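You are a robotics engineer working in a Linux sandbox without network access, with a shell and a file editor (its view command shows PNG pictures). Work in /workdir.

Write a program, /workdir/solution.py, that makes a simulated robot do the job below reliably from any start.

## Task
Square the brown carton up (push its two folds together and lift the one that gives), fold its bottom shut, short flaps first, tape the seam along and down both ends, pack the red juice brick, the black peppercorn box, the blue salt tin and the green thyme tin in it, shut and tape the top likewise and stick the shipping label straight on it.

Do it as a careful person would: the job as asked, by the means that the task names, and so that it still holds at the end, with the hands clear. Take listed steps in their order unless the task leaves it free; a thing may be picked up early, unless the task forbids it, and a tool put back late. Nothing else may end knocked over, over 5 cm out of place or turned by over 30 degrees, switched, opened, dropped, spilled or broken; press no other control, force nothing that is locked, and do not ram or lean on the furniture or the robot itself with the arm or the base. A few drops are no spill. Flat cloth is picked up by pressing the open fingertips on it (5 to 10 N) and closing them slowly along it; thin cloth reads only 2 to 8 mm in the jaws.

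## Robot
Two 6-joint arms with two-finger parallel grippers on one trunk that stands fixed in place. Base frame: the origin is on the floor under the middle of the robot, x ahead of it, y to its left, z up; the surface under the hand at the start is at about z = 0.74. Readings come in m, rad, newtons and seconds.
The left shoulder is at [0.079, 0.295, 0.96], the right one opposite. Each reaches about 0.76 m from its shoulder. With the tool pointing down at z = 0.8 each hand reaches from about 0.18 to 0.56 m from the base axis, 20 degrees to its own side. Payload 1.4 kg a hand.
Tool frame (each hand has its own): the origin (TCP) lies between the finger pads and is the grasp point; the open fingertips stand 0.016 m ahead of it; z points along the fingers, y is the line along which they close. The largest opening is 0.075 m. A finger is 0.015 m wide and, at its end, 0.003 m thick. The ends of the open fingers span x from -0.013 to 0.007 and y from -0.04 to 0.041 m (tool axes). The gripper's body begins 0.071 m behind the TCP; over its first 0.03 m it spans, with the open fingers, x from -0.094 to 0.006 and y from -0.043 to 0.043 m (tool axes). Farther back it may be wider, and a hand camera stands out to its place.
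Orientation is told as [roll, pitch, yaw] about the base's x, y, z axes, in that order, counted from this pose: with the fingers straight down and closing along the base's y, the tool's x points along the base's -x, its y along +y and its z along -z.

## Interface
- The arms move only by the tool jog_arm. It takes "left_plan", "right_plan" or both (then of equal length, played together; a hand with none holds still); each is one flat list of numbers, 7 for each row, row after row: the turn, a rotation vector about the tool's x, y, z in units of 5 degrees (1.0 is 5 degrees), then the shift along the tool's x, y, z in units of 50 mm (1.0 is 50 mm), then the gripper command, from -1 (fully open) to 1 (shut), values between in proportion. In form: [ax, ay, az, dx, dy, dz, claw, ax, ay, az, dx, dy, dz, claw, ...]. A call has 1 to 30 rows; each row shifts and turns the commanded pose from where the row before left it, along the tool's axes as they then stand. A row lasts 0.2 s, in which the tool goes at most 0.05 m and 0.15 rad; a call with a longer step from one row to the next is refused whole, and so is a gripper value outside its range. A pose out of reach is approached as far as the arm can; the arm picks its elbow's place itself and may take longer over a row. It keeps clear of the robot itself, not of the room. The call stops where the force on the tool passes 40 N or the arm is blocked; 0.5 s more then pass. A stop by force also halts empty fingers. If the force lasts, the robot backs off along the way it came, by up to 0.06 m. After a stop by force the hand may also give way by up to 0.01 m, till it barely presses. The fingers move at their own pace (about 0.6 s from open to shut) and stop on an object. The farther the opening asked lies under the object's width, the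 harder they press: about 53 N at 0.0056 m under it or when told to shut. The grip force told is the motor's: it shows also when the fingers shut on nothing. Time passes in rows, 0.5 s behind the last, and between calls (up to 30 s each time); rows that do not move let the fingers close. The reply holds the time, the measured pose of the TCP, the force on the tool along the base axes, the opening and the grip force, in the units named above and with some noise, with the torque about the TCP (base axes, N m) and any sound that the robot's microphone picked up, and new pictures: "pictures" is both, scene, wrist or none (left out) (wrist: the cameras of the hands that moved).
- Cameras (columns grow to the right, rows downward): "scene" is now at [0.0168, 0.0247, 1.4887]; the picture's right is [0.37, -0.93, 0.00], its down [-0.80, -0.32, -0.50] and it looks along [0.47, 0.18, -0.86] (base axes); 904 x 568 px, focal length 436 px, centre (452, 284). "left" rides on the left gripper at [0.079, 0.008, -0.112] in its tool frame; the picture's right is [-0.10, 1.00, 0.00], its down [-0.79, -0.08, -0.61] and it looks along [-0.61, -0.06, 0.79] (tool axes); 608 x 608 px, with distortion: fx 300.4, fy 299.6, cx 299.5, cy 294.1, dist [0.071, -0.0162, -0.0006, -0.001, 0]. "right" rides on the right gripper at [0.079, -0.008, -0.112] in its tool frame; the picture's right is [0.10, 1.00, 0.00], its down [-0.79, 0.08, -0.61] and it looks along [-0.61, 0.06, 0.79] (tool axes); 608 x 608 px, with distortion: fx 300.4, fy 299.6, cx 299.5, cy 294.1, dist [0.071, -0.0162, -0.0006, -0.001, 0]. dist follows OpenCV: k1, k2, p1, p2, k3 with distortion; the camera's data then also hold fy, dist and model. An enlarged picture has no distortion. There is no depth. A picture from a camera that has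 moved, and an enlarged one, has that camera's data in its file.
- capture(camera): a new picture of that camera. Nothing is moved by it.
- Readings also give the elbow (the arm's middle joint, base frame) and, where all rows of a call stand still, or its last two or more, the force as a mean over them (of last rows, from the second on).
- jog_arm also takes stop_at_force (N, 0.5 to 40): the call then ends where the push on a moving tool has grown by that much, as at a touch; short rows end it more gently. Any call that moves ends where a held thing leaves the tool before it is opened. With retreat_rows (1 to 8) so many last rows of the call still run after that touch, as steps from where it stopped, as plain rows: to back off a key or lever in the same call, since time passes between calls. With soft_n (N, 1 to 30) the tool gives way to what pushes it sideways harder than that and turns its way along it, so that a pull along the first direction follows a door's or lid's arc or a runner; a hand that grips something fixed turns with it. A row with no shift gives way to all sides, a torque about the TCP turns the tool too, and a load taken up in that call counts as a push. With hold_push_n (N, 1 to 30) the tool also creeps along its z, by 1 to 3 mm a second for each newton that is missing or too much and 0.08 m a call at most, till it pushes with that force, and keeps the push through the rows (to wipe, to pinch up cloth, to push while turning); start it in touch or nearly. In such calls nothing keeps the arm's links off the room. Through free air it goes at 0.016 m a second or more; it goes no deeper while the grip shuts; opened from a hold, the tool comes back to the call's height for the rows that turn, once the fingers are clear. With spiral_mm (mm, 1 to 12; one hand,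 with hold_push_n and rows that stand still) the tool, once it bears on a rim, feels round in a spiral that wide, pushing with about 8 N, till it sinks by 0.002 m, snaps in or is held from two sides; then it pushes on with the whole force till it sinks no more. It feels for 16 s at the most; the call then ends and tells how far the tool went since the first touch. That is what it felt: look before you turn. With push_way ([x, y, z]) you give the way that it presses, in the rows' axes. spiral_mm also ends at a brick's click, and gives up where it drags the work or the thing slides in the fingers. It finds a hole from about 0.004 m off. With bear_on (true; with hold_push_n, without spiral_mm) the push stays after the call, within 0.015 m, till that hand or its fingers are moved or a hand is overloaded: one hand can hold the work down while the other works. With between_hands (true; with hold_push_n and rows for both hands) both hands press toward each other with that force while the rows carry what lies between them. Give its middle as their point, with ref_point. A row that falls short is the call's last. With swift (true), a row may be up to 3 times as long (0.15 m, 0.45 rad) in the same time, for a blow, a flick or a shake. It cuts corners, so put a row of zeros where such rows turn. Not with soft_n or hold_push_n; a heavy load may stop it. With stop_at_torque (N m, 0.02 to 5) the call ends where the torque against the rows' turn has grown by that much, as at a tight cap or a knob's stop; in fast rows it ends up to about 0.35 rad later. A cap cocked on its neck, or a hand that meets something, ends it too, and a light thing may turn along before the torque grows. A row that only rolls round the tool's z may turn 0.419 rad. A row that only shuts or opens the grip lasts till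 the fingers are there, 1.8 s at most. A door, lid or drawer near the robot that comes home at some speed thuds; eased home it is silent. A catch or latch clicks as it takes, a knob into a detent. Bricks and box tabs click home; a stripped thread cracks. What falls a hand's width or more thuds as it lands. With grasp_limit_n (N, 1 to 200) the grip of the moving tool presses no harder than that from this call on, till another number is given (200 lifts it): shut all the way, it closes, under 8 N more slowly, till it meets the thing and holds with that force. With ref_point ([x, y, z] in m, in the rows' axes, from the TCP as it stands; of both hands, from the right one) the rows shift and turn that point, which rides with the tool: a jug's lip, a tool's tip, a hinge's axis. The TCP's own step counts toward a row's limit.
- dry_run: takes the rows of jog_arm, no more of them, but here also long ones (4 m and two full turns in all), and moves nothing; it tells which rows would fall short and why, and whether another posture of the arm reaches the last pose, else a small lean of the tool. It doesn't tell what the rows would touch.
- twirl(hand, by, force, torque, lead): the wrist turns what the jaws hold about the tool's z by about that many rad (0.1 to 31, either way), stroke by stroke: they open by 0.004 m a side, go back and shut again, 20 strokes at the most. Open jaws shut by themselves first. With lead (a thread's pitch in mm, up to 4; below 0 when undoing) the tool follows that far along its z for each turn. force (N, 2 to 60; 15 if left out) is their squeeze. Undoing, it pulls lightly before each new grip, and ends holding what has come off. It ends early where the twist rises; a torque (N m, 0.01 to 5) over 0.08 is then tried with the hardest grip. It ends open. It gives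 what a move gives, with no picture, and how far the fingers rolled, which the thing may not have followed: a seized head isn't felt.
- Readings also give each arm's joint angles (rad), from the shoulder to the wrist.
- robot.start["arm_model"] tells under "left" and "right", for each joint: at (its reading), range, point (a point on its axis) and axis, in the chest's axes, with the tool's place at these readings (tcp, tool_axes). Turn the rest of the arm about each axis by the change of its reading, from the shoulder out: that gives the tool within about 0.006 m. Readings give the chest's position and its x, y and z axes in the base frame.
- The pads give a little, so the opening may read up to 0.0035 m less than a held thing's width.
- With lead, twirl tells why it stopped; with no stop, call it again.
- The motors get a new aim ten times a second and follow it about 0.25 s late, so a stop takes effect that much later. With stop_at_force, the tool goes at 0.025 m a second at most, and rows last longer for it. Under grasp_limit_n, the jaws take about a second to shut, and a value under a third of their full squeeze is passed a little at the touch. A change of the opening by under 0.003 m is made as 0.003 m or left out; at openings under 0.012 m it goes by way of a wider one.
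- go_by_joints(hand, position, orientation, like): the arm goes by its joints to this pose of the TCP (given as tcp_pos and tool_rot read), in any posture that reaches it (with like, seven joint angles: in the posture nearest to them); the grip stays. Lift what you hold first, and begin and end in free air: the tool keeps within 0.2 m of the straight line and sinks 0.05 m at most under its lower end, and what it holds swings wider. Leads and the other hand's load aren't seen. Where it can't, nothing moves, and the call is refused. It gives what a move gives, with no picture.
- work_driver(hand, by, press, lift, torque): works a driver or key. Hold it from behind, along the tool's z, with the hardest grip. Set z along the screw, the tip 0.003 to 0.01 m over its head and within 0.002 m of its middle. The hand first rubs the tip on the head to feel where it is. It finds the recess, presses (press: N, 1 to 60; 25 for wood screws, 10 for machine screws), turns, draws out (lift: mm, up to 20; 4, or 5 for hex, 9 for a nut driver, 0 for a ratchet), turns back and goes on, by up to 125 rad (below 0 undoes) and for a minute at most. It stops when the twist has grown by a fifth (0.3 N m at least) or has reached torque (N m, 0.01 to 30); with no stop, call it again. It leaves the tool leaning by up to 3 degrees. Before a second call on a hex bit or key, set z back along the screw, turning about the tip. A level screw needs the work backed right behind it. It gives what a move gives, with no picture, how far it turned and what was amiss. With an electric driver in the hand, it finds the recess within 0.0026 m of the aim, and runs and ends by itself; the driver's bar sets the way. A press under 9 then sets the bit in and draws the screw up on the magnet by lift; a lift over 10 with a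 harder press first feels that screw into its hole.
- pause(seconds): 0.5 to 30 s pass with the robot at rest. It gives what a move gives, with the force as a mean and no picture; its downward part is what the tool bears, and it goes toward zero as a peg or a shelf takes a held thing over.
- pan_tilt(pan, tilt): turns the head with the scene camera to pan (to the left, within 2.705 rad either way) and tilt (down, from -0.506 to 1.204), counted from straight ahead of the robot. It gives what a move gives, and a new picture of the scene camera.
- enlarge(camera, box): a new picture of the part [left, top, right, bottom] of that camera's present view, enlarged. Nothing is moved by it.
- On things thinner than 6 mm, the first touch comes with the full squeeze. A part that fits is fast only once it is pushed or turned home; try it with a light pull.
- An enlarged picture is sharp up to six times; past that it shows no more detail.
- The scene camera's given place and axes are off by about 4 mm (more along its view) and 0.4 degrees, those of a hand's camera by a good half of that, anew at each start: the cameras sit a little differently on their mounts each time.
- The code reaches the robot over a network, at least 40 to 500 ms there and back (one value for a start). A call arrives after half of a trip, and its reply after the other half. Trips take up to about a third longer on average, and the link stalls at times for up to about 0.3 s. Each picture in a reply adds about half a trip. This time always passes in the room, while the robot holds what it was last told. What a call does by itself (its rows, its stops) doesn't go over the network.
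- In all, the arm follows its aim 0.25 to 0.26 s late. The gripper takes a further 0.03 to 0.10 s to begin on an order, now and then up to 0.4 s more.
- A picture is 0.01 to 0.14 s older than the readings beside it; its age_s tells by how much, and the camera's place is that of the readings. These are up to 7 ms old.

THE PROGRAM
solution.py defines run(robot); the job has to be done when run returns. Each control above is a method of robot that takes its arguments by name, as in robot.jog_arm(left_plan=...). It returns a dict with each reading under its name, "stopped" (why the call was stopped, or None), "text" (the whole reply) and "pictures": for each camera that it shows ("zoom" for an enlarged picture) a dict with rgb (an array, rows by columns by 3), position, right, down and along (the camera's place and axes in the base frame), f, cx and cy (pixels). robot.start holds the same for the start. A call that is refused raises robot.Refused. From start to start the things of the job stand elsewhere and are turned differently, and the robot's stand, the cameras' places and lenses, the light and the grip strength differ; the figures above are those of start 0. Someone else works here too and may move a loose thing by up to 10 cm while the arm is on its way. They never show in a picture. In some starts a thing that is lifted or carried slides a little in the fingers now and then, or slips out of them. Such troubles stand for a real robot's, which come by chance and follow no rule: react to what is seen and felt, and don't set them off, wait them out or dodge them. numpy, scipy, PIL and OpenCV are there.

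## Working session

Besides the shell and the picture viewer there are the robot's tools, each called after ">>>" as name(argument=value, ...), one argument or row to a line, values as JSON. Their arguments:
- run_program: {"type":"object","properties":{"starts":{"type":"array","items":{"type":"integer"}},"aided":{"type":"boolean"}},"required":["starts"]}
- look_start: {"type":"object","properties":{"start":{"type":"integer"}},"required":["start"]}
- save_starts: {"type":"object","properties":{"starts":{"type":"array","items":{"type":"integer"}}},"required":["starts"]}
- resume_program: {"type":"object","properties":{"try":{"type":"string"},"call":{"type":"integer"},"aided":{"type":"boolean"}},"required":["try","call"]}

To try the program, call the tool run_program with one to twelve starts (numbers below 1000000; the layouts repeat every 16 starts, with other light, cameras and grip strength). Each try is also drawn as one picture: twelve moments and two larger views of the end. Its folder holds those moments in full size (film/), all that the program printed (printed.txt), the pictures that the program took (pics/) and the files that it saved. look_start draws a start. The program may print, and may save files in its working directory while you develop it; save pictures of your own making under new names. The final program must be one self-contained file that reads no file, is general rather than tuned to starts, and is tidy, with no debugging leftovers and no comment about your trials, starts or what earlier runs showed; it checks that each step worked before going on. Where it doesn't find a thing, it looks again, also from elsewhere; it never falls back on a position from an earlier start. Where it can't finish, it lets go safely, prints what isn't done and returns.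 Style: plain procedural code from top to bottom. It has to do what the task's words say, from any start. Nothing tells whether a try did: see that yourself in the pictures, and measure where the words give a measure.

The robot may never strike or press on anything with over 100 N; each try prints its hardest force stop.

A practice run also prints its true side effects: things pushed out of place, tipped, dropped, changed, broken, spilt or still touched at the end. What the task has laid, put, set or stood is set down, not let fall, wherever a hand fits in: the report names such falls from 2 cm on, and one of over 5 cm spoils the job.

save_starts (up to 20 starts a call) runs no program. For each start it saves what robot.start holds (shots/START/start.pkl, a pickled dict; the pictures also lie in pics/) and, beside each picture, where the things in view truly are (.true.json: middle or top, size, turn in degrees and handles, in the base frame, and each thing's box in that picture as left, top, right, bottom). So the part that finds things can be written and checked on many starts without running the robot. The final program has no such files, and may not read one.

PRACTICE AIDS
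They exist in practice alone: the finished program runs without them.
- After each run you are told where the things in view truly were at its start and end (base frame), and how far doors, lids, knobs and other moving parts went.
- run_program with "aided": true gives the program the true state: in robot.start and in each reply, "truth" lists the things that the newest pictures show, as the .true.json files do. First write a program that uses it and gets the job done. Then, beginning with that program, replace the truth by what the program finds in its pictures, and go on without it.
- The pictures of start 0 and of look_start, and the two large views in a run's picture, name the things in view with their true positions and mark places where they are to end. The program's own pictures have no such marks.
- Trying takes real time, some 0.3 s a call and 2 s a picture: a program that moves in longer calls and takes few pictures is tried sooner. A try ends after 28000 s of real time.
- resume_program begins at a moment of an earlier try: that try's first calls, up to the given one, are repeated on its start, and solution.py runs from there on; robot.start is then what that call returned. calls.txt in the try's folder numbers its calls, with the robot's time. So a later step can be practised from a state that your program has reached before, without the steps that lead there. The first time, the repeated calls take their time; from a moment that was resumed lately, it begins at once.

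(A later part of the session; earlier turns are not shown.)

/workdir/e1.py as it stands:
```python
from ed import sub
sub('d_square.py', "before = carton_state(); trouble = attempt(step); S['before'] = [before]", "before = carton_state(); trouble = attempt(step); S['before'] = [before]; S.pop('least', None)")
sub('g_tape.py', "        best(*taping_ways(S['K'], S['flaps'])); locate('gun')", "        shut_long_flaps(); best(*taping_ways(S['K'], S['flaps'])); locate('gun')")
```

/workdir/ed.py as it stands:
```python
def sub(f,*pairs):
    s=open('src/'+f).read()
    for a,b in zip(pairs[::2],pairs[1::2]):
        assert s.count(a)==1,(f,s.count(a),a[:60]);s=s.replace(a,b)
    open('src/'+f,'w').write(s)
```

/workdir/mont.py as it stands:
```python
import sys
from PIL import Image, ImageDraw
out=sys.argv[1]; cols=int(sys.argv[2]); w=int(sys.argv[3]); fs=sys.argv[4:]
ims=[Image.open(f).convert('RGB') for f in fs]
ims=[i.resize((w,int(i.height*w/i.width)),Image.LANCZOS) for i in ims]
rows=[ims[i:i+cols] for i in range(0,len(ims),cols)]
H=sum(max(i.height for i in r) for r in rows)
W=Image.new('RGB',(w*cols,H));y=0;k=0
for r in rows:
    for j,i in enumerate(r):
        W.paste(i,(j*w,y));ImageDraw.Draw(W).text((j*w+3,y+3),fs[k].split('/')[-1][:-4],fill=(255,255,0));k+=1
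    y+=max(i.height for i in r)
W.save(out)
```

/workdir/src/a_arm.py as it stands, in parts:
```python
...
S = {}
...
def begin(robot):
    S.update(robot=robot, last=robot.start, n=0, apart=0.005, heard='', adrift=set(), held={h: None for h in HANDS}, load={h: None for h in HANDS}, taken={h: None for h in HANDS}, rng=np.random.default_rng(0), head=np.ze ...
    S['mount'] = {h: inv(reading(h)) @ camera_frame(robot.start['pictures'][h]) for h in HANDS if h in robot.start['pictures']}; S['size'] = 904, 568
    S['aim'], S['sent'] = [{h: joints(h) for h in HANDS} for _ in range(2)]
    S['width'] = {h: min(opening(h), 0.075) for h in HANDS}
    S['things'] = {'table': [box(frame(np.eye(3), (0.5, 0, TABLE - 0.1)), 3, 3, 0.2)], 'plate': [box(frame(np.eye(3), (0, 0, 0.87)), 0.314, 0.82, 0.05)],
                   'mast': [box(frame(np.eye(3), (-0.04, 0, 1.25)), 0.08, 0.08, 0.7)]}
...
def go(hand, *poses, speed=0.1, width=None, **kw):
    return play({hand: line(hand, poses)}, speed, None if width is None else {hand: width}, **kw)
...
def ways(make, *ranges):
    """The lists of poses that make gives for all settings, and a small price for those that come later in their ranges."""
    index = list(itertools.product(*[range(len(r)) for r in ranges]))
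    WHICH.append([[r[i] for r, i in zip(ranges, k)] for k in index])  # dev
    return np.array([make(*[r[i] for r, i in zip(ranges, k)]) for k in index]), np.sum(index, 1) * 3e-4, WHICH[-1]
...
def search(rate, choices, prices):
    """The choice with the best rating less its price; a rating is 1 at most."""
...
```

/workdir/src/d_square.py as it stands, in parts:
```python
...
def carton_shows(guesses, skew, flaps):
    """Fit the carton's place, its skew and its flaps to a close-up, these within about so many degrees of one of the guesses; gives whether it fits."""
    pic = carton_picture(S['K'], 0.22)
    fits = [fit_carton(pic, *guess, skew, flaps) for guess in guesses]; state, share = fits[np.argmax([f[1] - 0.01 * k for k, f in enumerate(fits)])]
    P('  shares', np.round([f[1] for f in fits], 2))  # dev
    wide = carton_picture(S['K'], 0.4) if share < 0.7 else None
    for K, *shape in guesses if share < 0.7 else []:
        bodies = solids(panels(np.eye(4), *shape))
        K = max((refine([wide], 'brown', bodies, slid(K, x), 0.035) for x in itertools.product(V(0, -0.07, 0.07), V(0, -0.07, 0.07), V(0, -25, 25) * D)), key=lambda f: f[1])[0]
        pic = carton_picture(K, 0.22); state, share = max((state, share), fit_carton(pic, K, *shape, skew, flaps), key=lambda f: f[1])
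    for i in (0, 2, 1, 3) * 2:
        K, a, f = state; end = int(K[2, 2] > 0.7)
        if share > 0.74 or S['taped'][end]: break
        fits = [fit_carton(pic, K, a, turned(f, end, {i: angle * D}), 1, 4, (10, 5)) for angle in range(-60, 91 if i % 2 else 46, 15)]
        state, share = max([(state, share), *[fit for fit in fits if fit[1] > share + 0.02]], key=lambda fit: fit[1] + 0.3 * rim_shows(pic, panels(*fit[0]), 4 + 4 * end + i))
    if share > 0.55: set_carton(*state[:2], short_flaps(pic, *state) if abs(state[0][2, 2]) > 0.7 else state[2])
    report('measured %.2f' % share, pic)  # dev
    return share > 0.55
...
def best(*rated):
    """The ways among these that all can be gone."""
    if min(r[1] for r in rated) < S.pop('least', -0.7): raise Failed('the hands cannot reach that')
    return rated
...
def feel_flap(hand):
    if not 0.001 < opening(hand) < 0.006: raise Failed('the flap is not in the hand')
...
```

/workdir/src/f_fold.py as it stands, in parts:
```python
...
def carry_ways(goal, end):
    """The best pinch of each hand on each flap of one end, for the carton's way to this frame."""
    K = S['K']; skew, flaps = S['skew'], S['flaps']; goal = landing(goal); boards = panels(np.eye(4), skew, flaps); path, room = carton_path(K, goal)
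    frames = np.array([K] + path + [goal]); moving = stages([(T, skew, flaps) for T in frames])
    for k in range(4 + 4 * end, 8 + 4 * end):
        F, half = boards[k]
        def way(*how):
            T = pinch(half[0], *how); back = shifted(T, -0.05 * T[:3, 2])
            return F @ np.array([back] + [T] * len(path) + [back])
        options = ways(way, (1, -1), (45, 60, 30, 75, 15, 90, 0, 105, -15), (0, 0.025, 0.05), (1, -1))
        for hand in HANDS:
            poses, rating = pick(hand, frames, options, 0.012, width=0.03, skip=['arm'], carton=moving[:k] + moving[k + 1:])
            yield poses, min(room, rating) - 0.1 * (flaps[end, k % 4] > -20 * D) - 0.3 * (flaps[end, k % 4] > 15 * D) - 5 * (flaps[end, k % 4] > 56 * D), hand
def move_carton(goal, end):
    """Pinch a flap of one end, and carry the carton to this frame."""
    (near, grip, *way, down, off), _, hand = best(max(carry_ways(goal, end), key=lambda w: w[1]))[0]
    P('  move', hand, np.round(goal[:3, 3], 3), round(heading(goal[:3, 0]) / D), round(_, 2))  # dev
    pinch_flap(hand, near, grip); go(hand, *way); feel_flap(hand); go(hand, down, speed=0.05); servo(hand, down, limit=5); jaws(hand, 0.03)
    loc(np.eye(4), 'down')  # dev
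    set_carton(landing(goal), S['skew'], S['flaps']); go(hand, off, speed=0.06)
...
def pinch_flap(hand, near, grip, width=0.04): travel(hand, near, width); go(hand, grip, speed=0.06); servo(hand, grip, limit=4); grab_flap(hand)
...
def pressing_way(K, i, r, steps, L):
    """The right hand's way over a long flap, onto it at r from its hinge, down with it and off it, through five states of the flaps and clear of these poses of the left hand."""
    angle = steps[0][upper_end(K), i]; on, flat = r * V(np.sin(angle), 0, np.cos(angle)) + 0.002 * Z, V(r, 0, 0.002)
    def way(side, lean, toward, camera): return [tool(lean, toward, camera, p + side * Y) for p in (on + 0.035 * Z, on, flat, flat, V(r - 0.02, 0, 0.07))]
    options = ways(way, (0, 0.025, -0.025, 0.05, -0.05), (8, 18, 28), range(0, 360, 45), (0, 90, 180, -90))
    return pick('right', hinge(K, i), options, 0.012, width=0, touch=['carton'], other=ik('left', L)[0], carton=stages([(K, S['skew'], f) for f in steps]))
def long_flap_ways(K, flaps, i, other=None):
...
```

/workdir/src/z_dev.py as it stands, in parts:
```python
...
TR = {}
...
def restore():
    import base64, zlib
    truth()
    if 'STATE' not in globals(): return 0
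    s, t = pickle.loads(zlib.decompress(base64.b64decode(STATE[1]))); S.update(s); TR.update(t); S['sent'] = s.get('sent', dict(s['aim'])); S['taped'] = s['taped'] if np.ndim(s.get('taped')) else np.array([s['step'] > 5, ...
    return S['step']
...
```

```bash
cd /workdir; cat >> t17.py <<'E'
print()
for d in sorted(glob.glob('runs/10[237]_start*')):
    L=open(d+'/log.txt').read().split('\n')
    for i in range(len(L)-3):
        if re.match(r'  chose left \[-?\d+, -?0.0[78]8',L[i]) and all(re.match(r'  chose right \[[-.\d]+, (8|18|28), ',s) for s in L[i+1:i+3]) and L[i+3].startswith('#'):
            before=[s for s in L[:i] if s.startswith('   T ')][-1]; seg=L[i:i+70]; n=[k for k,s in enumerate(seg) if s.startswith('   T turn')]
            pre=[s for s in seg[:n[0] if n else 0] if s.startswith('   T press')]
            if not pre: continue
            top='tf' if re.search(r'[lr]tf:[6789]\d',pre[-1]) else 'bf'
            f=lambda s:' '.join(re.findall(r'\w%s:-?\d+'%top,s)); p=lambda s:[float(x) for x in re.findall(r'-?\d+\.\d+',s)[:4]]
            a=max([int(x) for x in re.findall(r'[bf]%s:(-?\d+)'%top,pre[-1])],default=0)
            try: mv=[round((u-v)*(1000 if k<3 else 1)) for k,(u,v) in enumerate(zip(p(pre[-1]),p(before)))]
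            except: mv=None
            F=re.search(r'F=(\[.*?\])',[s for s in seg[:n[0]] if s.startswith('#')][-2])[1]
            if a<80 or i%3==0: print(d[5:].replace('_start','/'),i,re.search(r'\[(.*?)\]',L[i+2])[1],'|',f(before),'|',f(pre[-1]),mv,re.sub(' +',' ',F))
E
python t17.py | sed -n '15,70p'
```

```text
102/48 507 0.025, 28, 180, 90 | bbf:45 lbf:84 rbf:89 | bbf:90 lbf:90 rbf:90 [-1, -5, 0, -1] [-0.4 -1.7 -7.2]
102/51 513 0, 28, 180, 90 | lbf:84 rbf:89 | bbf:88 lbf:90 rbf:90 [-3, -5, 0, 0] [-1.6 -3.1 -9.4]
102/52 492 0, 28, 180, 90 | bbf:46 lbf:84 rbf:89 | bbf:68 lbf:87 rbf:89 [-3, -6, 0, 0] [ -1.6 -3.4 -10.2]
102/52 1260 0, 28, 180, 180 |  | ftf:89 ltf:90 rtf:90 [-3, -2, 0, 1] [-0.3 -0.6 -8.3]
102/53 528 0, 28, 180, 90 | bbf:45 lbf:85 rbf:88 | bbf:90 lbf:90 rbf:90 [-1, -4, 0, 0] [-0.6 -1.7 -6.6]
102/54 507 0, 28, 180, 90 | bbf:45 lbf:84 rbf:89 | bbf:89 lbf:90 rbf:90 [-1, -2, 0, 0] [-1.2 -2.6 -6.6]
102/55 788 0, 28, 180, 180 | bbf:45 lbf:84 rbf:89 | bbf:47 fbf:3 lbf:84 rbf:89 [-9, -19, 0, -3] [ -0.7 -1.1 -12.2]
102/58 600 0, 28, 180, 180 | lbf:84 rbf:89 | bbf:47 fbf:3 lbf:84 rbf:89 [-13, -21, 0, -3] [ -0.7 -0.5 -12.3]
102/58 1428 0.025, 8, 135, 90 |  | btf:78 ltf:88 rtf:89 [-1, -2, 0, 1] [-2.3 -2.4 -6.2]
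102/59 472 0, 28, 180, 180 | bbf:46 lbf:84 rbf:89 | bbf:48 fbf:2 lbf:85 rbf:89 [-10, -18, -1, -2] [ -0.6 -0.5 -12.6]
102/60 729 0, 18, 180, 90 | bbf:45 lbf:84 rbf:89 | bbf:88 fbf:-2 lbf:90 rbf:90 [-3, -5, 0, 0] [-0.8 -1.2 -7.5]
102/61 474 0.025, 18, 180, 90 | bbf:44 lbf:84 rbf:89 | bbf:49 lbf:85 rbf:89 [-4, -8, 0, 0] [-1.9 -3.7 -7.4]
102/62 503 0.025, 28, 180, -90 |  | bbf:69 lbf:87 rbf:89 [-3, -5, 0, 1] [-1.5 -2.1 -7.8]
103/65 473 0, 28, 180, 180 | bbf:45 lbf:84 rbf:89 | bbf:48 lbf:85 rbf:89 [-8, -18, 0, -2] [ -0.6 -0.7 -12.4]
103/65 1374 0.05, 28, 180, 90 |  | ftf:89 ltf:90 rtf:90 [-2, -2, 0, 1] [-0.8 -0.9 -7.3]
103/67 501 0, 28, 180, 90 | lbf:85 rbf:88 | bbf:90 lbf:90 rbf:90 [-1, -3, 0, 1] [-0.2 -0.2 -8.1]
103/68 579 0, 18, 180, 90 | bbf:45 lbf:85 rbf:88 | bbf:90 lbf:90 rbf:90 [-2, -5, 0, 0] [-0.9 -1. -7.5]
103/69 528 0.025, 28, 180, 90 | bbf:46 lbf:84 rbf:89 | bbf:90 lbf:90 rbf:90 [-2, -5, 0, 0] [-1. -1.4 -6.9]
103/70 507 0, 28, 180, 90 | bbf:46 lbf:84 rbf:89 | bbf:90 lbf:90 rbf:90 [-1, -3, 0, 0] [-0.4 -1.9 -7.2]
107/80 600 -0.025, 28, 180, 180 | bbf:46 lbf:84 | bbf:47 fbf:2 lbf:84 rbf:89 [-11, -21, 0, -2] [ -0.8 -0.7 -12.8]
107/81 498 0.025, 28, 180, 90 | bbf:45 lbf:84 rbf:89 | bbf:90 lbf:90 rbf:90 [-3, -6, 0, 0] [-1.3 -2. -6.6]
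107/81 1302 0, 28, 180, 180 |  | ftf:90 ltf:90 rtf:90 [-4, -4, 0, 1] [-1.4 -1.5 -6.4]
107/83 501 0, 28, 180, 90 | lbf:84 rbf:89 | bbf:82 lbf:89 rbf:90 [-2, -3, 0, 0] [-1.8 -3.3 -7.4]
107/84 480 0, 28, 180, 180 | bbf:46 lbf:84 rbf:89 | bbf:90 lbf:90 rbf:90 [-3, -5, 0, -1] [-1.5 -2.1 -7.2]
107/84 1257 0, 28, 180, 180 |  | ftf:90 ltf:90 rtf:90 [-2, -2, 0, 1] [-0.6 -1.8 -7.5]
107/85 1428 0, 28, 180, 180 |  | btf:90 ltf:90 rtf:90 [0, 0, 0, 0] [-0.7 -1.5 -7.3]
107/86 1359 0, 28, 180, 180 |  | ftf:90 ltf:90 rtf:90 [-2, -1, 0, 1] [-1. -1.8 -7.3]
107/87 675 0, 28, 180, 180 | lbf:84 rbf:89 | bbf:48 fbf:2 lbf:85 rbf:89 [-8, -21, 0, -2] [ -0.5 -0.9 -12.3]
107/91 475 0, 28, 180, 180 | bbf:45 lbf:84 rbf:89 | bbf:47 fbf:2 lbf:84 rbf:89 [-12, -19, 0, -3] [ -0.5 -0.4 -13.1]
107/92 472 0, 28, 180, 180 | bbf:45 lbf:84 rbf:89 | bbf:46 fbf:2 lbf:84 rbf:89 [-11, -22, 0, -3] [ -0.6 -0.4 -12.5]
107/93 594 0, 18, 180, 90 | bbf:42 lbf:83 rbf:88 | bbf:47 lbf:84 rbf:89 [-5, -9, 0, 0] [ -1.4 -2.7 -11.3]
107/94 516 0, 18, 180, 90 | bbf:44 lbf:84 rbf:89 | bbf:89 lbf:90 rbf:90 [-3, -8, 0, 0] [-0.8 -1.6 -7.3]
107/94 1301 0, 28, 180, 180 |  | btf:44 ltf:84 rtf:89 [-5, -12, 0, -1] [ -0.6 -1.3 -12. ]
107/95 475 0, 18, 180, -90 | bbf:45 lbf:84 rbf:89 | bbf:72 lbf:88 rbf:89 [-4, -5, 0, 0] [ -2. -2. -10.1]
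```

```bash
cd /workdir; python - <<'E'
from ed import sub
sub('f_fold.py', """    options = ways(way, (0, 0.025, -0.025, 0.05, -0.05), (8, 18, 28), range(0, 360, 45), (0, 90, 180, -90))
""", """    options = ways(way, (0, 0.025, -0.025, 0.05, -0.05), (8, 18, 28), range(0, 360, 45), (0, 90, -90, 180)); options[1][11::12] += 0
""".replace("; options[1][11::12] += 0", "; options[1].reshape(5, 3, 8, 4)[:, 2, :, 3] += 0.005"),
"- 5 * (flaps[end, k % 4] > 56 * D), hand", "- 5 * (flaps[end, k % 4] > 56 * D) - 0.4 * S['missed'].count(k), hand, k",
"(near, grip, *way, down, off), _, hand = best(", "(near, grip, *way, down, off), _, hand, flap = best(",
"    pinch_flap(hand, near, grip); go(hand, *way); feel_flap(hand);", "    S['missed'].append(flap); pinch_flap(hand, near, grip); S['missed'] = []; go(hand, *way); feel_flap(hand);")
sub('a_arm.py', "n=0, apart=0.005,", "n=0, apart=0.005, missed=[],")
sub('d_square.py', "end = int(K[2, 2] > 0.7)\n        if share > 0.74 or", "end = int(K[2, 2] > 0.7 or S['taped'][0])\n        if share > 0.78 or")
sub('z_dev.py', "S.update(s); TR.update(t); S['sent']", "S.update(s); TR.update(t); S['sent']")
E
cat src/g_tape.py src/i_label.py; cat mock.py
```

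```text
# ---- taping
END = LENGTH / 2 + BOARD
def seam(K):
    """The frame on the middle of the upper seam: x along it toward the robot, z up."""
    return frame(rz(heading(-np.sign(K[0, 0]) * K[:3, 0])), K[:3, 3] + (HEIGHT / 2 + BOARD) * Z)
def gun_pose(p, tilt):
    """The hand's pose in the seam's frame, with the gun's roller at this place and its handle tilted forward."""
    R = ry(tilt * D) @ np.column_stack([-Z, -X, Y])
    return frame(R, p - R @ ROLLER) @ (S['grip'] if S['held']['right'] is not None else GRIPS[0])
def roller(H): return at(inv(H) @ pose('right') @ inv(S['grip']), ROLLER)
def press_roller(H, p, tilt, force, hold):
    """Bring the roller to this place with this force, while the left hand holds the carton against it; gives the force still wanting."""
    F = H[:3, :3] @ force; point = at(inv(S['grip']), ROLLER); aims = {'right': bear('right', H @ gun_pose(p, tilt), F, point)}
    if hold is not None: aims['left'] = bear('left', hold, -0.8 * F * V(1, 1, 0) - 16 * Z)
    r = play(aims, 0.05)
    P('  roller', np.round(roller(H), 3), np.round(p, 3), round(tilt), np.round(force, 1), np.round(H[:3, :3].T @ felt('right', point), 1), 'L', np.round(at(inv(H), tip('left')), 3), re.findall('heard.*', r['text'])); show()  # dev
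def wanting(H, error):
    """The force that moves the roller by this much."""
    J = H[:3, :3].T @ jacobian('right', joints('right'), at(inv(S['grip']), ROLLER))[:3]
    return np.linalg.solve(J / STIFF @ J.T, error)
def roll(H, press, step, goal, tilt, hold):
    """Roll along a face of the carton in steps with this force on it, keeping to the seam's line, till the roller has come as far as goal."""
    start = roller(H); way, into = unit(step), unit(press); force = press + V(0.7, 0, 2) * way; free = 1 - np.abs(into); lefts = [1, 1, 1]; most = V(3, 2 if hold is None else 4, 5)
    for _ in range(30):
        left = goal - dot(roller(H), way); lefts.append(left)
        if left < (0.003 if left < lefts[-4] - 0.002 else 0.015) or 'snap' in S['heard']: return
        p = roller(H) * V(1, 0, 1) + way * min(left, norm(step)); press_roller(H, p, tilt(p), force, hold)
        if dot(roller(H) - start, into) > 0.02: raise Failed('the roller has run off the carton')
        force = press + free * np.clip(force + 0.6 * wanting(H, free * (p - roller(H))), -most, most)
    raise Failed('the roller is stuck')
def hover(H, p, tilt, hold, near):
    """Bring the roller to this place through the air."""
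    force = 0 * Z
    for _ in range(5):
        press_roller(H, p, tilt, force, hold)
        if (np.abs(p - roller(H)) < near).all(): return force
        force = force + 0.8 * wanting(H, p - roller(H))
    return force
def taping_ways(K, flaps):
    """The right hand's way with the gun, and the left hand's holds on the near end and on the far end of the seam."""
    H = seam(K); carton = panels(K, S['skew'], turned(flaps, upper_end(K), dict.fromkeys(range(4), 90 * D))); held = S['held']['right']; r = END + 0.012
    way = [gun_pose(V(x, 0, z), tilt) for x, z, tilt in ((-r - 0.035, -0.047, 3), (-r, 0.022, 3), (0.06 - r, 0.012, 3), (0, 0.012, 20), (r, 0.012, 52), (r, -0.055, 52), (r, -0.055, 25), (r + 0.03, 0.045, 25))]
    if held is None: carry('right', inv(GRIPS[0]), GUN_BALLS)
    rated = [pick('right', H, ways(lambda: way), 0.012, width=0.022, skip=['carton', 'arm'])]; Q = ik('right', H @ np.array(way))[0]
    for other, rise, places, sides, towards in ((Q[:3], 0.07, (0.07, 0.08, 0.06), [0], [180]), (Q[4:7], 0.035, (-0.04, -0.07, -0.01, 0.02), (0, -0.018, -0.036), range(60, 241, 30))):
        options = ways(lambda x, y, lean, toward, camera: [tool(lean, toward, camera, x, y, z) for z in (rise, 0)], places, sides, (20, 12), towards, (180, 0))
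        rated.append(pick('left', H, options, 0.015, width=0.06, touch=['carton'], other=other, carton=carton))
    S['held']['right'] = held
    return rated
def hold_long_flaps(H, hold):
    """Catch both long flaps with the left hand's open fingers, and press them shut."""
    K = S['K']; end = upper_end(K); first = np.clip(S['flaps'][end, [0, 2]].min(), 35 * D, 70 * D)
    on_both = lambda angle, width, more=0: shifted(hold, ((WIDTH - width) / 2 / np.tan(angle) + more) * Z)
    travel('left', on_both(first, 0.075, 0.035), 0.075); servo('left', on_both(first, 0.075, 0.022))
    for a, width, force in ((first, 0.075, 2), ((first + 70 * D) / 2, 0.064, 6), (72 * D, 0.05, 10), (90 * D, 0.044, 16)):
        push('left', on_both(a, width), -force * Z, widths={'left': width})
        loc(H, round(a / D))  # dev
    if at(inv(H), tip('left'))[2] > 0.008: raise Failed('the long flaps do not shut')
    set_carton(K, S['skew'], turned(S['flaps'], end, dict.fromkeys(range(4), 90 * D)))
def lift_off(hand, T, away=0.05 * Z): push(hand, T, 0 * Z, 0.1); go(hand, shifted(T, away))
def track():
    """The seam's frame from a new close-up, as the carton shifts under the hands."""
    pic = carton_picture(S['K'], 0.2); K, share = refine([pic], 'brown', solids(panels(np.eye(4), S['skew'], S['flaps'])), S['K'], 0.012, 0.3)
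    P('  track', round(share, 2), np.round(at(inv(seam(S['K'])), seam(K)[:3, 3]), 3), round(wrap(heading(K[:3, 0]) - heading(S['K'][:3, 0])) / D, 1))  # dev
    if share > 0.5: set_carton(K, S['skew'], S['flaps'])
    report('tracked', pic)  # dev
    return seam(S['K'])
def land(H, p, tilt, press, hold, aside=0):
    """Bring the roller from this place onto a wall; it drifts sideways as the force grows, so the aim is put right till it is on the seam's line."""
    for _ in range(3):
        hover(H, p + aside * Y, tilt, hold, V(0.008, 0.004, 0.004)); press_roller(H, p + aside * Y + 0.005 * unit(press), tilt, press, hold)
        if abs(roller(H)[1]) < 0.005: return
        aside = np.clip(aside - roller(H)[1], -0.018, 0.018)
def tape():
    """Roll the gun up the far wall, along the seam and down the near wall, and cut the tape."""
    _, ((_, hold), _), _ = best(*taping_ways(S['K'], S['flaps'])); hold_long_flaps(seam(S['K']), hold); H = track(); p = V(-END - 0.02, 0, -0.045); upright = lambda p: 3
    travel('right', H @ gun_pose(p - 0.027 * X, 3), speed=0.15); land(H, p, 3, 6 * X, hold); S['heard'] = ''
    roll(H, 6 * X, 0.008 * Z, -0.014, upright, hold); far = roller(H)[0]; near = far + 2 * END + 0.022; started = 'rip' in S['heard']
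    press_roller(H, roller(H), 3, 0.5 * X + 1.5 * Z, hold); hover(H, V(far, 0, 0.022), 3, hold, V(0.02, 0.02, 0.005))
    force = hover(H, V(far + 0.022, 0, 0.02), 3, hold, V(0.005, 0.006, 0.01)); press_roller(H, V(far + 0.022, 0, 0.011), 3, force * X - 6 * Z, hold)
    if not started: raise Failed('the tape does not take')
    if roller(H)[2] < -0.003: raise Failed('the roller has missed the top')
    roll(H, -6 * Z, 0.014 * X, far + 0.06, upright, hold); press_roller(H, roller(H), 3, -8 * Z, None); lift_off('left', hold, H[:3, :3] @ V(0.02, 0, 0.06)); park('left')
    for goal in (0.03, near - 0.028): H = track(); roll(H, -6 * Z, 0.014 * X, goal, lambda p: np.interp(p[0], (-0.04, END - 0.02), (3, 52)), None)
    if 'snap' in S['heard']: raise Failed('the tape has torn')
    top = roller(H)[2]; (above, hold), _ = taping_ways(S['K'], S['flaps'])[2]; travel('left', above, 0.05); go('left', hold); push('left', hold, -16 * Z)
    hover(H, V(near, 0, top), 52, hold, V(0.004, 0.01, 0.01)); H = track(); rips = S['heard'].count('rip')
    land(H, V(near, 0, top - 0.026), 52, -6 * X, hold, -0.006); roll(H, -6 * X, -0.009 * Z, 0.054 - top, lambda p: 52, hold)
    if S['heard'].count('rip') < rips + 3 and 'snap' not in S['heard']: H = track(); land(H, V(near, 0, top - 0.05), 52, -7.5 * X, hold, -0.006)
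    P(S['heard'])  # dev
    p = roller(H)
    for tilt in (52, 44, 36, 29, 22):
        if tilt < 52: press_roller(H, p, tilt, -4 * X, hold)
        if 'snap' in S['heard']: break
    S['whole'] = True; press_roller(H, p + 0.03 * X, tilt, 0 * X, hold); lift_off('left', hold, (above - hold)[:3, 3]); attempt(park, 'left'); go('right', H @ gun_pose(p + V(0.03, 0, 0.1), tilt))
def tape_shows(depths=(0.022, 0.032)):
    """Whether tape shows all along the upper seam, and so far down the near wall."""
    H = seam(S['K']); pic = close_up(H[:3, 3], 0.16); line = [(x, 0) for x in np.linspace(-0.09, 0.09, 7)] + [(END, -z) for z in depths]
    across = sample(cv2.GaussianBlur(tone(pic, 'tape'), (0, 0), 2), pixel(pic, at(H, np.array([[(x, y, z) for y in (-0.008, 0.008, -0.042, 0.042)] for x, z in line]))))
    P('  tape shows', np.round((across[:, :2].mean(1) - across[:, 2:].mean(1)) * 100).astype(int))  # dev
    return (across[:, :2].mean(1) - across[:, 2:].mean(1)).min() > 0.02
def tape_seam():
    """Take the gun from its place, tape the upper seam, and put the gun back."""
    end = upper_end(S['K']); S['whole'] = False
    def run_tape():
        shut_long_flaps(); best(*taping_ways(S['K'], S['flaps'])); locate('gun')
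        if gun_reach(GRIPS[0], S['at']['gun']) < 0.6: move_gun(gun_spot(lambda: [clearance(S['things']['carton']) / 0.1], -2))
        take_gun(GRIPS[0]); tape(); park('left'); put_back('right')
    work(run_tape, lambda: measure(1, long_flaps(end, 8)) and S['whole'] and tape_shows())
    S['taped'][end] = True; set_carton(S['K'], S['skew'], turned(S['flaps'], end, dict.fromkeys(range(4), 90 * D)))
# ---- the label
def label_grip(lean, slant, camera, x, z):
    """A pose in the label's frame with the jaws on its near end, slanted to its length."""
    return tool(lean, slant, camera, 0.016 - LABEL[0] / 2 + x, 0, z)
def label_spot():
    """The frame that the label is to have on the left half of the top."""
    return seam(S['K']) @ frame(rz(np.pi), -0.032 * Y)
def label_ways(slant, camera):
    """The left hand's ways to peel the label off and to lay it down, far end first."""
    free = LABEL[0] - 0.016; peel = (-0.045, 0), (0, 0), (-0.005, 0.03), (-0.03, 0.09)
    lay = [(free - np.sqrt(free ** 2 - min(z, 0.05) ** 2), z) for z in (0.075, 0.05, 0.035, 0.02, 0.006)] + [(-0.04, 0.015)]
    yield pick('left', S['at']['label'], ways(lambda lean: [label_grip(lean, slant, camera, *p) for p in peel], (70, 65, 60, 52)), 0.01, width=0.03, touch=['label'])
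    yield pick('left', label_spot(), ways(lambda lean: [label_grip(lean, slant, camera, *p) for p in lay], (62, 56, 50)), 0.006, width=0, touch=['carton'])
def dabs(*places):
    """The right hand's poses over and on these places of the label."""
    options = ways(lambda lean, toward, camera: [tool(lean, toward, camera, x, y, z) for x, y in places for z in (0.025, 0)], (12, 5), (90, 45, 0, 135), range(0, 360, 45))
    return best(pick('right', label_spot(), options, 0.015, width=0.03, touch=['carton']))[0][0].reshape(-1, 2, 4, 4)
def lay_label():
    """Peel the label off its feeder, lay it on the carton, and hold it there while the fingers let go."""
    locate('label'); S['things']['label'].pop()
    grips = list(itertools.product(range(-45, 46, 5), (90, -90))); slant, camera = search(lambda how: (r for _, r in label_ways(*how)), grips, [abs(slant) / 60 for slant, _ in grips])[0]
    ((near, grip, *lift), _), ((above, *lay, off), _) = best(*label_ways(slant, camera))
    travel('left', near, 0.03); servo('left', near); was = S['at']['label']; pic = close_up(was[:3, 3], 0.1)
    if in_view('label', pic) and (not check('label', [pic], 0.012, 0.5) or norm((S['at']['label'] - was)[:3, 3]) > 0.006): raise Failed('the label is not where it was')
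    del S['things']['label'][1:]; go('left', grip, speed=0.05); servo('left', grip, limit=5); jaws('left', 0); go('left', *lift, speed=0.06)
    lab('lifted')  # dev
    carry('left', np.eye(4), np.array([(x, 0, z, 0.03) for x in (-0.015, 0.015) for z in (0.04, 0.07)])); travel('left', above, speed=0.15); carry('left', None, None); servo('left', above)
    lab('above')  # dev
    if check('label', [close_up(was[:3, 3], 0.1)]): raise Failed('the label has stayed on its feeder')
    R = axes(above[:3, 2], label_spot()[:3, :3] @ level((90 + slant) * D))[:, [2, 0, 1]] @ ry(5 * D) @ rz(-slant * D); held = frame(R, tip('left')) @ offset(LABEL[0] / 2 - 0.016, 0, 0)
    T, share = refine([close_up(held[:3, 3], 0.12)], 'white', KINDS['label'][3], held, 0.02, 0.5)
    P('  label held', round(share, 2), np.round(at(inv(held), T[:3, 3]), 3), round(heading((inv(held) @ T)[:3, 0]) / D, 1))  # dev
    if share > 0.6: *lay, off = held @ inv(T) @ np.array([*lay, off])
    go('left', *lay, speed=0.04); servo('left', lay[-1], limit=5); (over, hold), = dabs((0.035, 0))
    lab('laid')  # dev
    travel('right', over, 0.03); servo('right', shifted(hold, 0.012 * Z)); push('right', hold, -6 * Z)
    play({'left': bear('left', shifted(lay[-1], 0.004 * Z))}, widths={'left': 0.014}); go('left', off, speed=0.04); park('left'); lift_off('right', hold, 0.03 * Z)
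    lab('free')  # dev
def label_lies():
    """Look whether the label lies straight on the top."""
    measure(); goal = label_spot(); T, share = refine([close_up(goal[:3, 3], 0.14)], 'white', KINDS['label'][3], goal, 0.02)
    P('  label lies', round(share, 2), np.round(at(inv(goal), T[:3, 3]), 3), round(heading((inv(goal) @ T)[:3, 0]) / D, 1))  # dev
    return share > 0.5 and norm((T - goal)[:3, 0]) < 10 * D
def stick_label():
    persist(lay_label, label_lies); spots = dabs(*[(x, y) for x in (0.035, 0, -0.035) for y in (0.015, -0.015)]); travel('right', spots[0][0], 0.03)
    for over, on in spots: go('right', over); push('right', on, -5 * Z); push('right', over, 0 * Z)
    lab('dabbed')  # dev
    if not label_lies(): raise Failed('the label does not lie straight')
def lab(tag):  # dev
    T = label_spot(); t = truth().get('shipping label')
    P('   label', tag, t and (np.round(at(inv(T), t['centre']), 3), round(t['yaw'] + 90 - heading(T[:3, 0]) / D), t['tilt'], t['foot_top_z']), 'tip', np.round(at(inv(T), tip('left')), 3), np.round(felt('left'), 1), opening('left'))
# mock.py run mark [last]: run the job from a mark with a perfect robot and no pictures
import sys,pickle,glob,re,time,numpy as np
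from scipy.spatial.transform import Rotation as Rot
src=''.join(open(f).read() for f in sorted(glob.glob('src/*.py')))
src=re.sub(r"(?m)^( +)if (?!min\(r\[1\]).*: raise Failed\(.*$",r'\1pass',src)
G={'__name__':'sol'};exec(compile(src,'sol','exec'),G);S=G['S'];open('/tmp/mock_src.py','w').write(src)
s,t=pickle.loads(pickle.load(open(glob.glob('runs/'+sys.argv[1]+'*')[0]+'/marks.pkl','rb'))[sys.argv[2]]);S.update(s);S['taped']=s['taped'] if np.ndim(s.get('taped')) else np.array([s['step']>5,s['step']>9]);G['TR'].update(t)
V=len(sys.argv)>4;T0=[time.time()]
def P(*a):
    l=' '.join(map(str,a))
    if l.startswith('  chose'):
        if not V: return
    elif not re.match(('BEGIN|'*V+'TROUBLE|FAILED|UNREACH|DONE|  (opening|gun spot|move|tip|spot|item)'),l): return
    print(l.replace('np.float64','')[:170]+(' [%.0fs]'%(time.time()-T0[0]) if l[0] in 'BD' else ''),flush=True)
class Mock:
    class Refused(Exception): pass
    def __getattr__(self,n):
        def f(**kw):
            for h in ('left','right'):
                if h+'_plan' in kw:
                    rows=np.reshape(kw[h+'_plan'],(-1,7));assert np.linalg.norm(rows[:,:3],axis=1).max()*5*np.pi/180<=0.15 and np.linalg.norm(rows[:,3:6],axis=1).max()<=1,rows
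            return dict(S['last'],t=S['last']['t']+1)
        return f
S['last']={'left_joint angles':[],'right_joint angles':[],'t':0,'text':'','stopped':None,'left_tcp_pos':0,'left_opening':0.003,'right_opening':0.003};S['robot']=Mock()
G['TRUE']={h:S['aim'][h] for h in S['aim']}
def bear(hand,T,force=0,point=0): return list(G['ik'](hand,np.reshape(T,(-1,4,4)))[0])
def measure(skew=1,flaps=1,hands=G['HANDS']):
    G['park'](*hands);S.pop('before',None);return True
def roll(H,into,step,goal,tilt,hold):
    p=G['roller'](H);w=G['unit'](step);p=p+w*(goal-p@w);G['press_roller'](H,p,tilt(p),0*w,hold);S['heard']+='rip'*9
nop=lambda *a,**k:True
G.update(refine=lambda pics,c,b,T,*a:(T,1),P=P,joints=lambda h:S['aim'][h],bear=bear,measure=measure,roll=roll,**dict.fromkeys('locate check watch look close_up loc show gun lab mark label_lies report versus turn_head'.split(),nop),begin=nop,restore=lambda:S['step'],LAST=int(sys.argv[3]) if len(sys.argv)>3 else 99)
best0=G['best']
def best(*rated):
    r=[round(float(x[1]),1) for x in rated]
    if min(r)<0.5: print('   low',sys._getframe(1).f_code.co_name,r)
    return best0(*rated)
G['best']=best
G['opening']=lambda h:0.02
G['run'](S['robot'])
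```

>>> look_start(
  start=8,
)

```text
t: 0.0
left_tcp_pos: [0.2734, 0.0249, 0.9566]
left_tool_rot: [-0.002, -0.012, -0.005]
left_ft_force: [0.2, 0.7, 0.4]
left_moment: [-0.01, -0.01, 0.01]
left_opening: 0.075
left_finger_force: 0.0
left_joint angles: [0.822, 0.398, 0.0, 1.436, 1.297, 1.578, 0.817]
left_elbow: [0.1428, 0.2101, 1.203]
right_tcp_pos: [0.303, -0.2515, 1.0185]
right_tool_rot: [0.009, 0.0, 0.002]
right_ft_force: [0.1, 0.0, -0.3]
right_moment: [0.0, 0.0, 0.01]
right_opening: 0.075
right_finger_force: 0.0
right_joint angles: [0.162, 0.079, 0.0, 1.59, 1.47, 1.562, 0.161]
right_elbow: [0.1, -0.2932, 1.223]
chest position: [-0.0002, -0.0, 0.96]
chest axes: [[1.0, -0.0002, 0.0], [0.0002, 1.0, 0.0], [0.0, 0.0, 1.0]]
head pan, tilt: [-0.122, 1.124]
pictures: runs/108_start8/pics/000_scene.png, runs/108_start8/pics/000_right.png, runs/108_start8/pics/000_left.png
```

```bash
cd /workdir; ls runs/083_start8 runs/083_start8/pics | head -40; python mont.py v/a.png 2 800 runs/108_start8/pics/000_scene.png runs/083_start8/film/11* runs/083_start2/film/11* runs/083_start9/film/11*
```

```text
runs/083_start8:
calls.txt
film
film.png
fit_019_carton.jpg
fit_049_carton.jpg
fit_050_carton.jpg
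fit_080_carton.jpg
log.txt
marks.pkl
pics
printed.txt
solution.py

runs/083_start8/pics:
000_left.json
000_left.png
000_right.json
000_right.png
000_scene.json
000_scene.png
003_scene.json
003_scene.png
004_scene.json
004_scene.png
005_scene.json
005_scene.png
006_scene.json
006_scene.png
007_zoom.json
007_zoom.png
008_scene.json
008_scene.png
009_scene.json
009_scene.png
010_zoom.json
010_zoom.png
011_scene.json
011_scene.png
012_zoom.json
```

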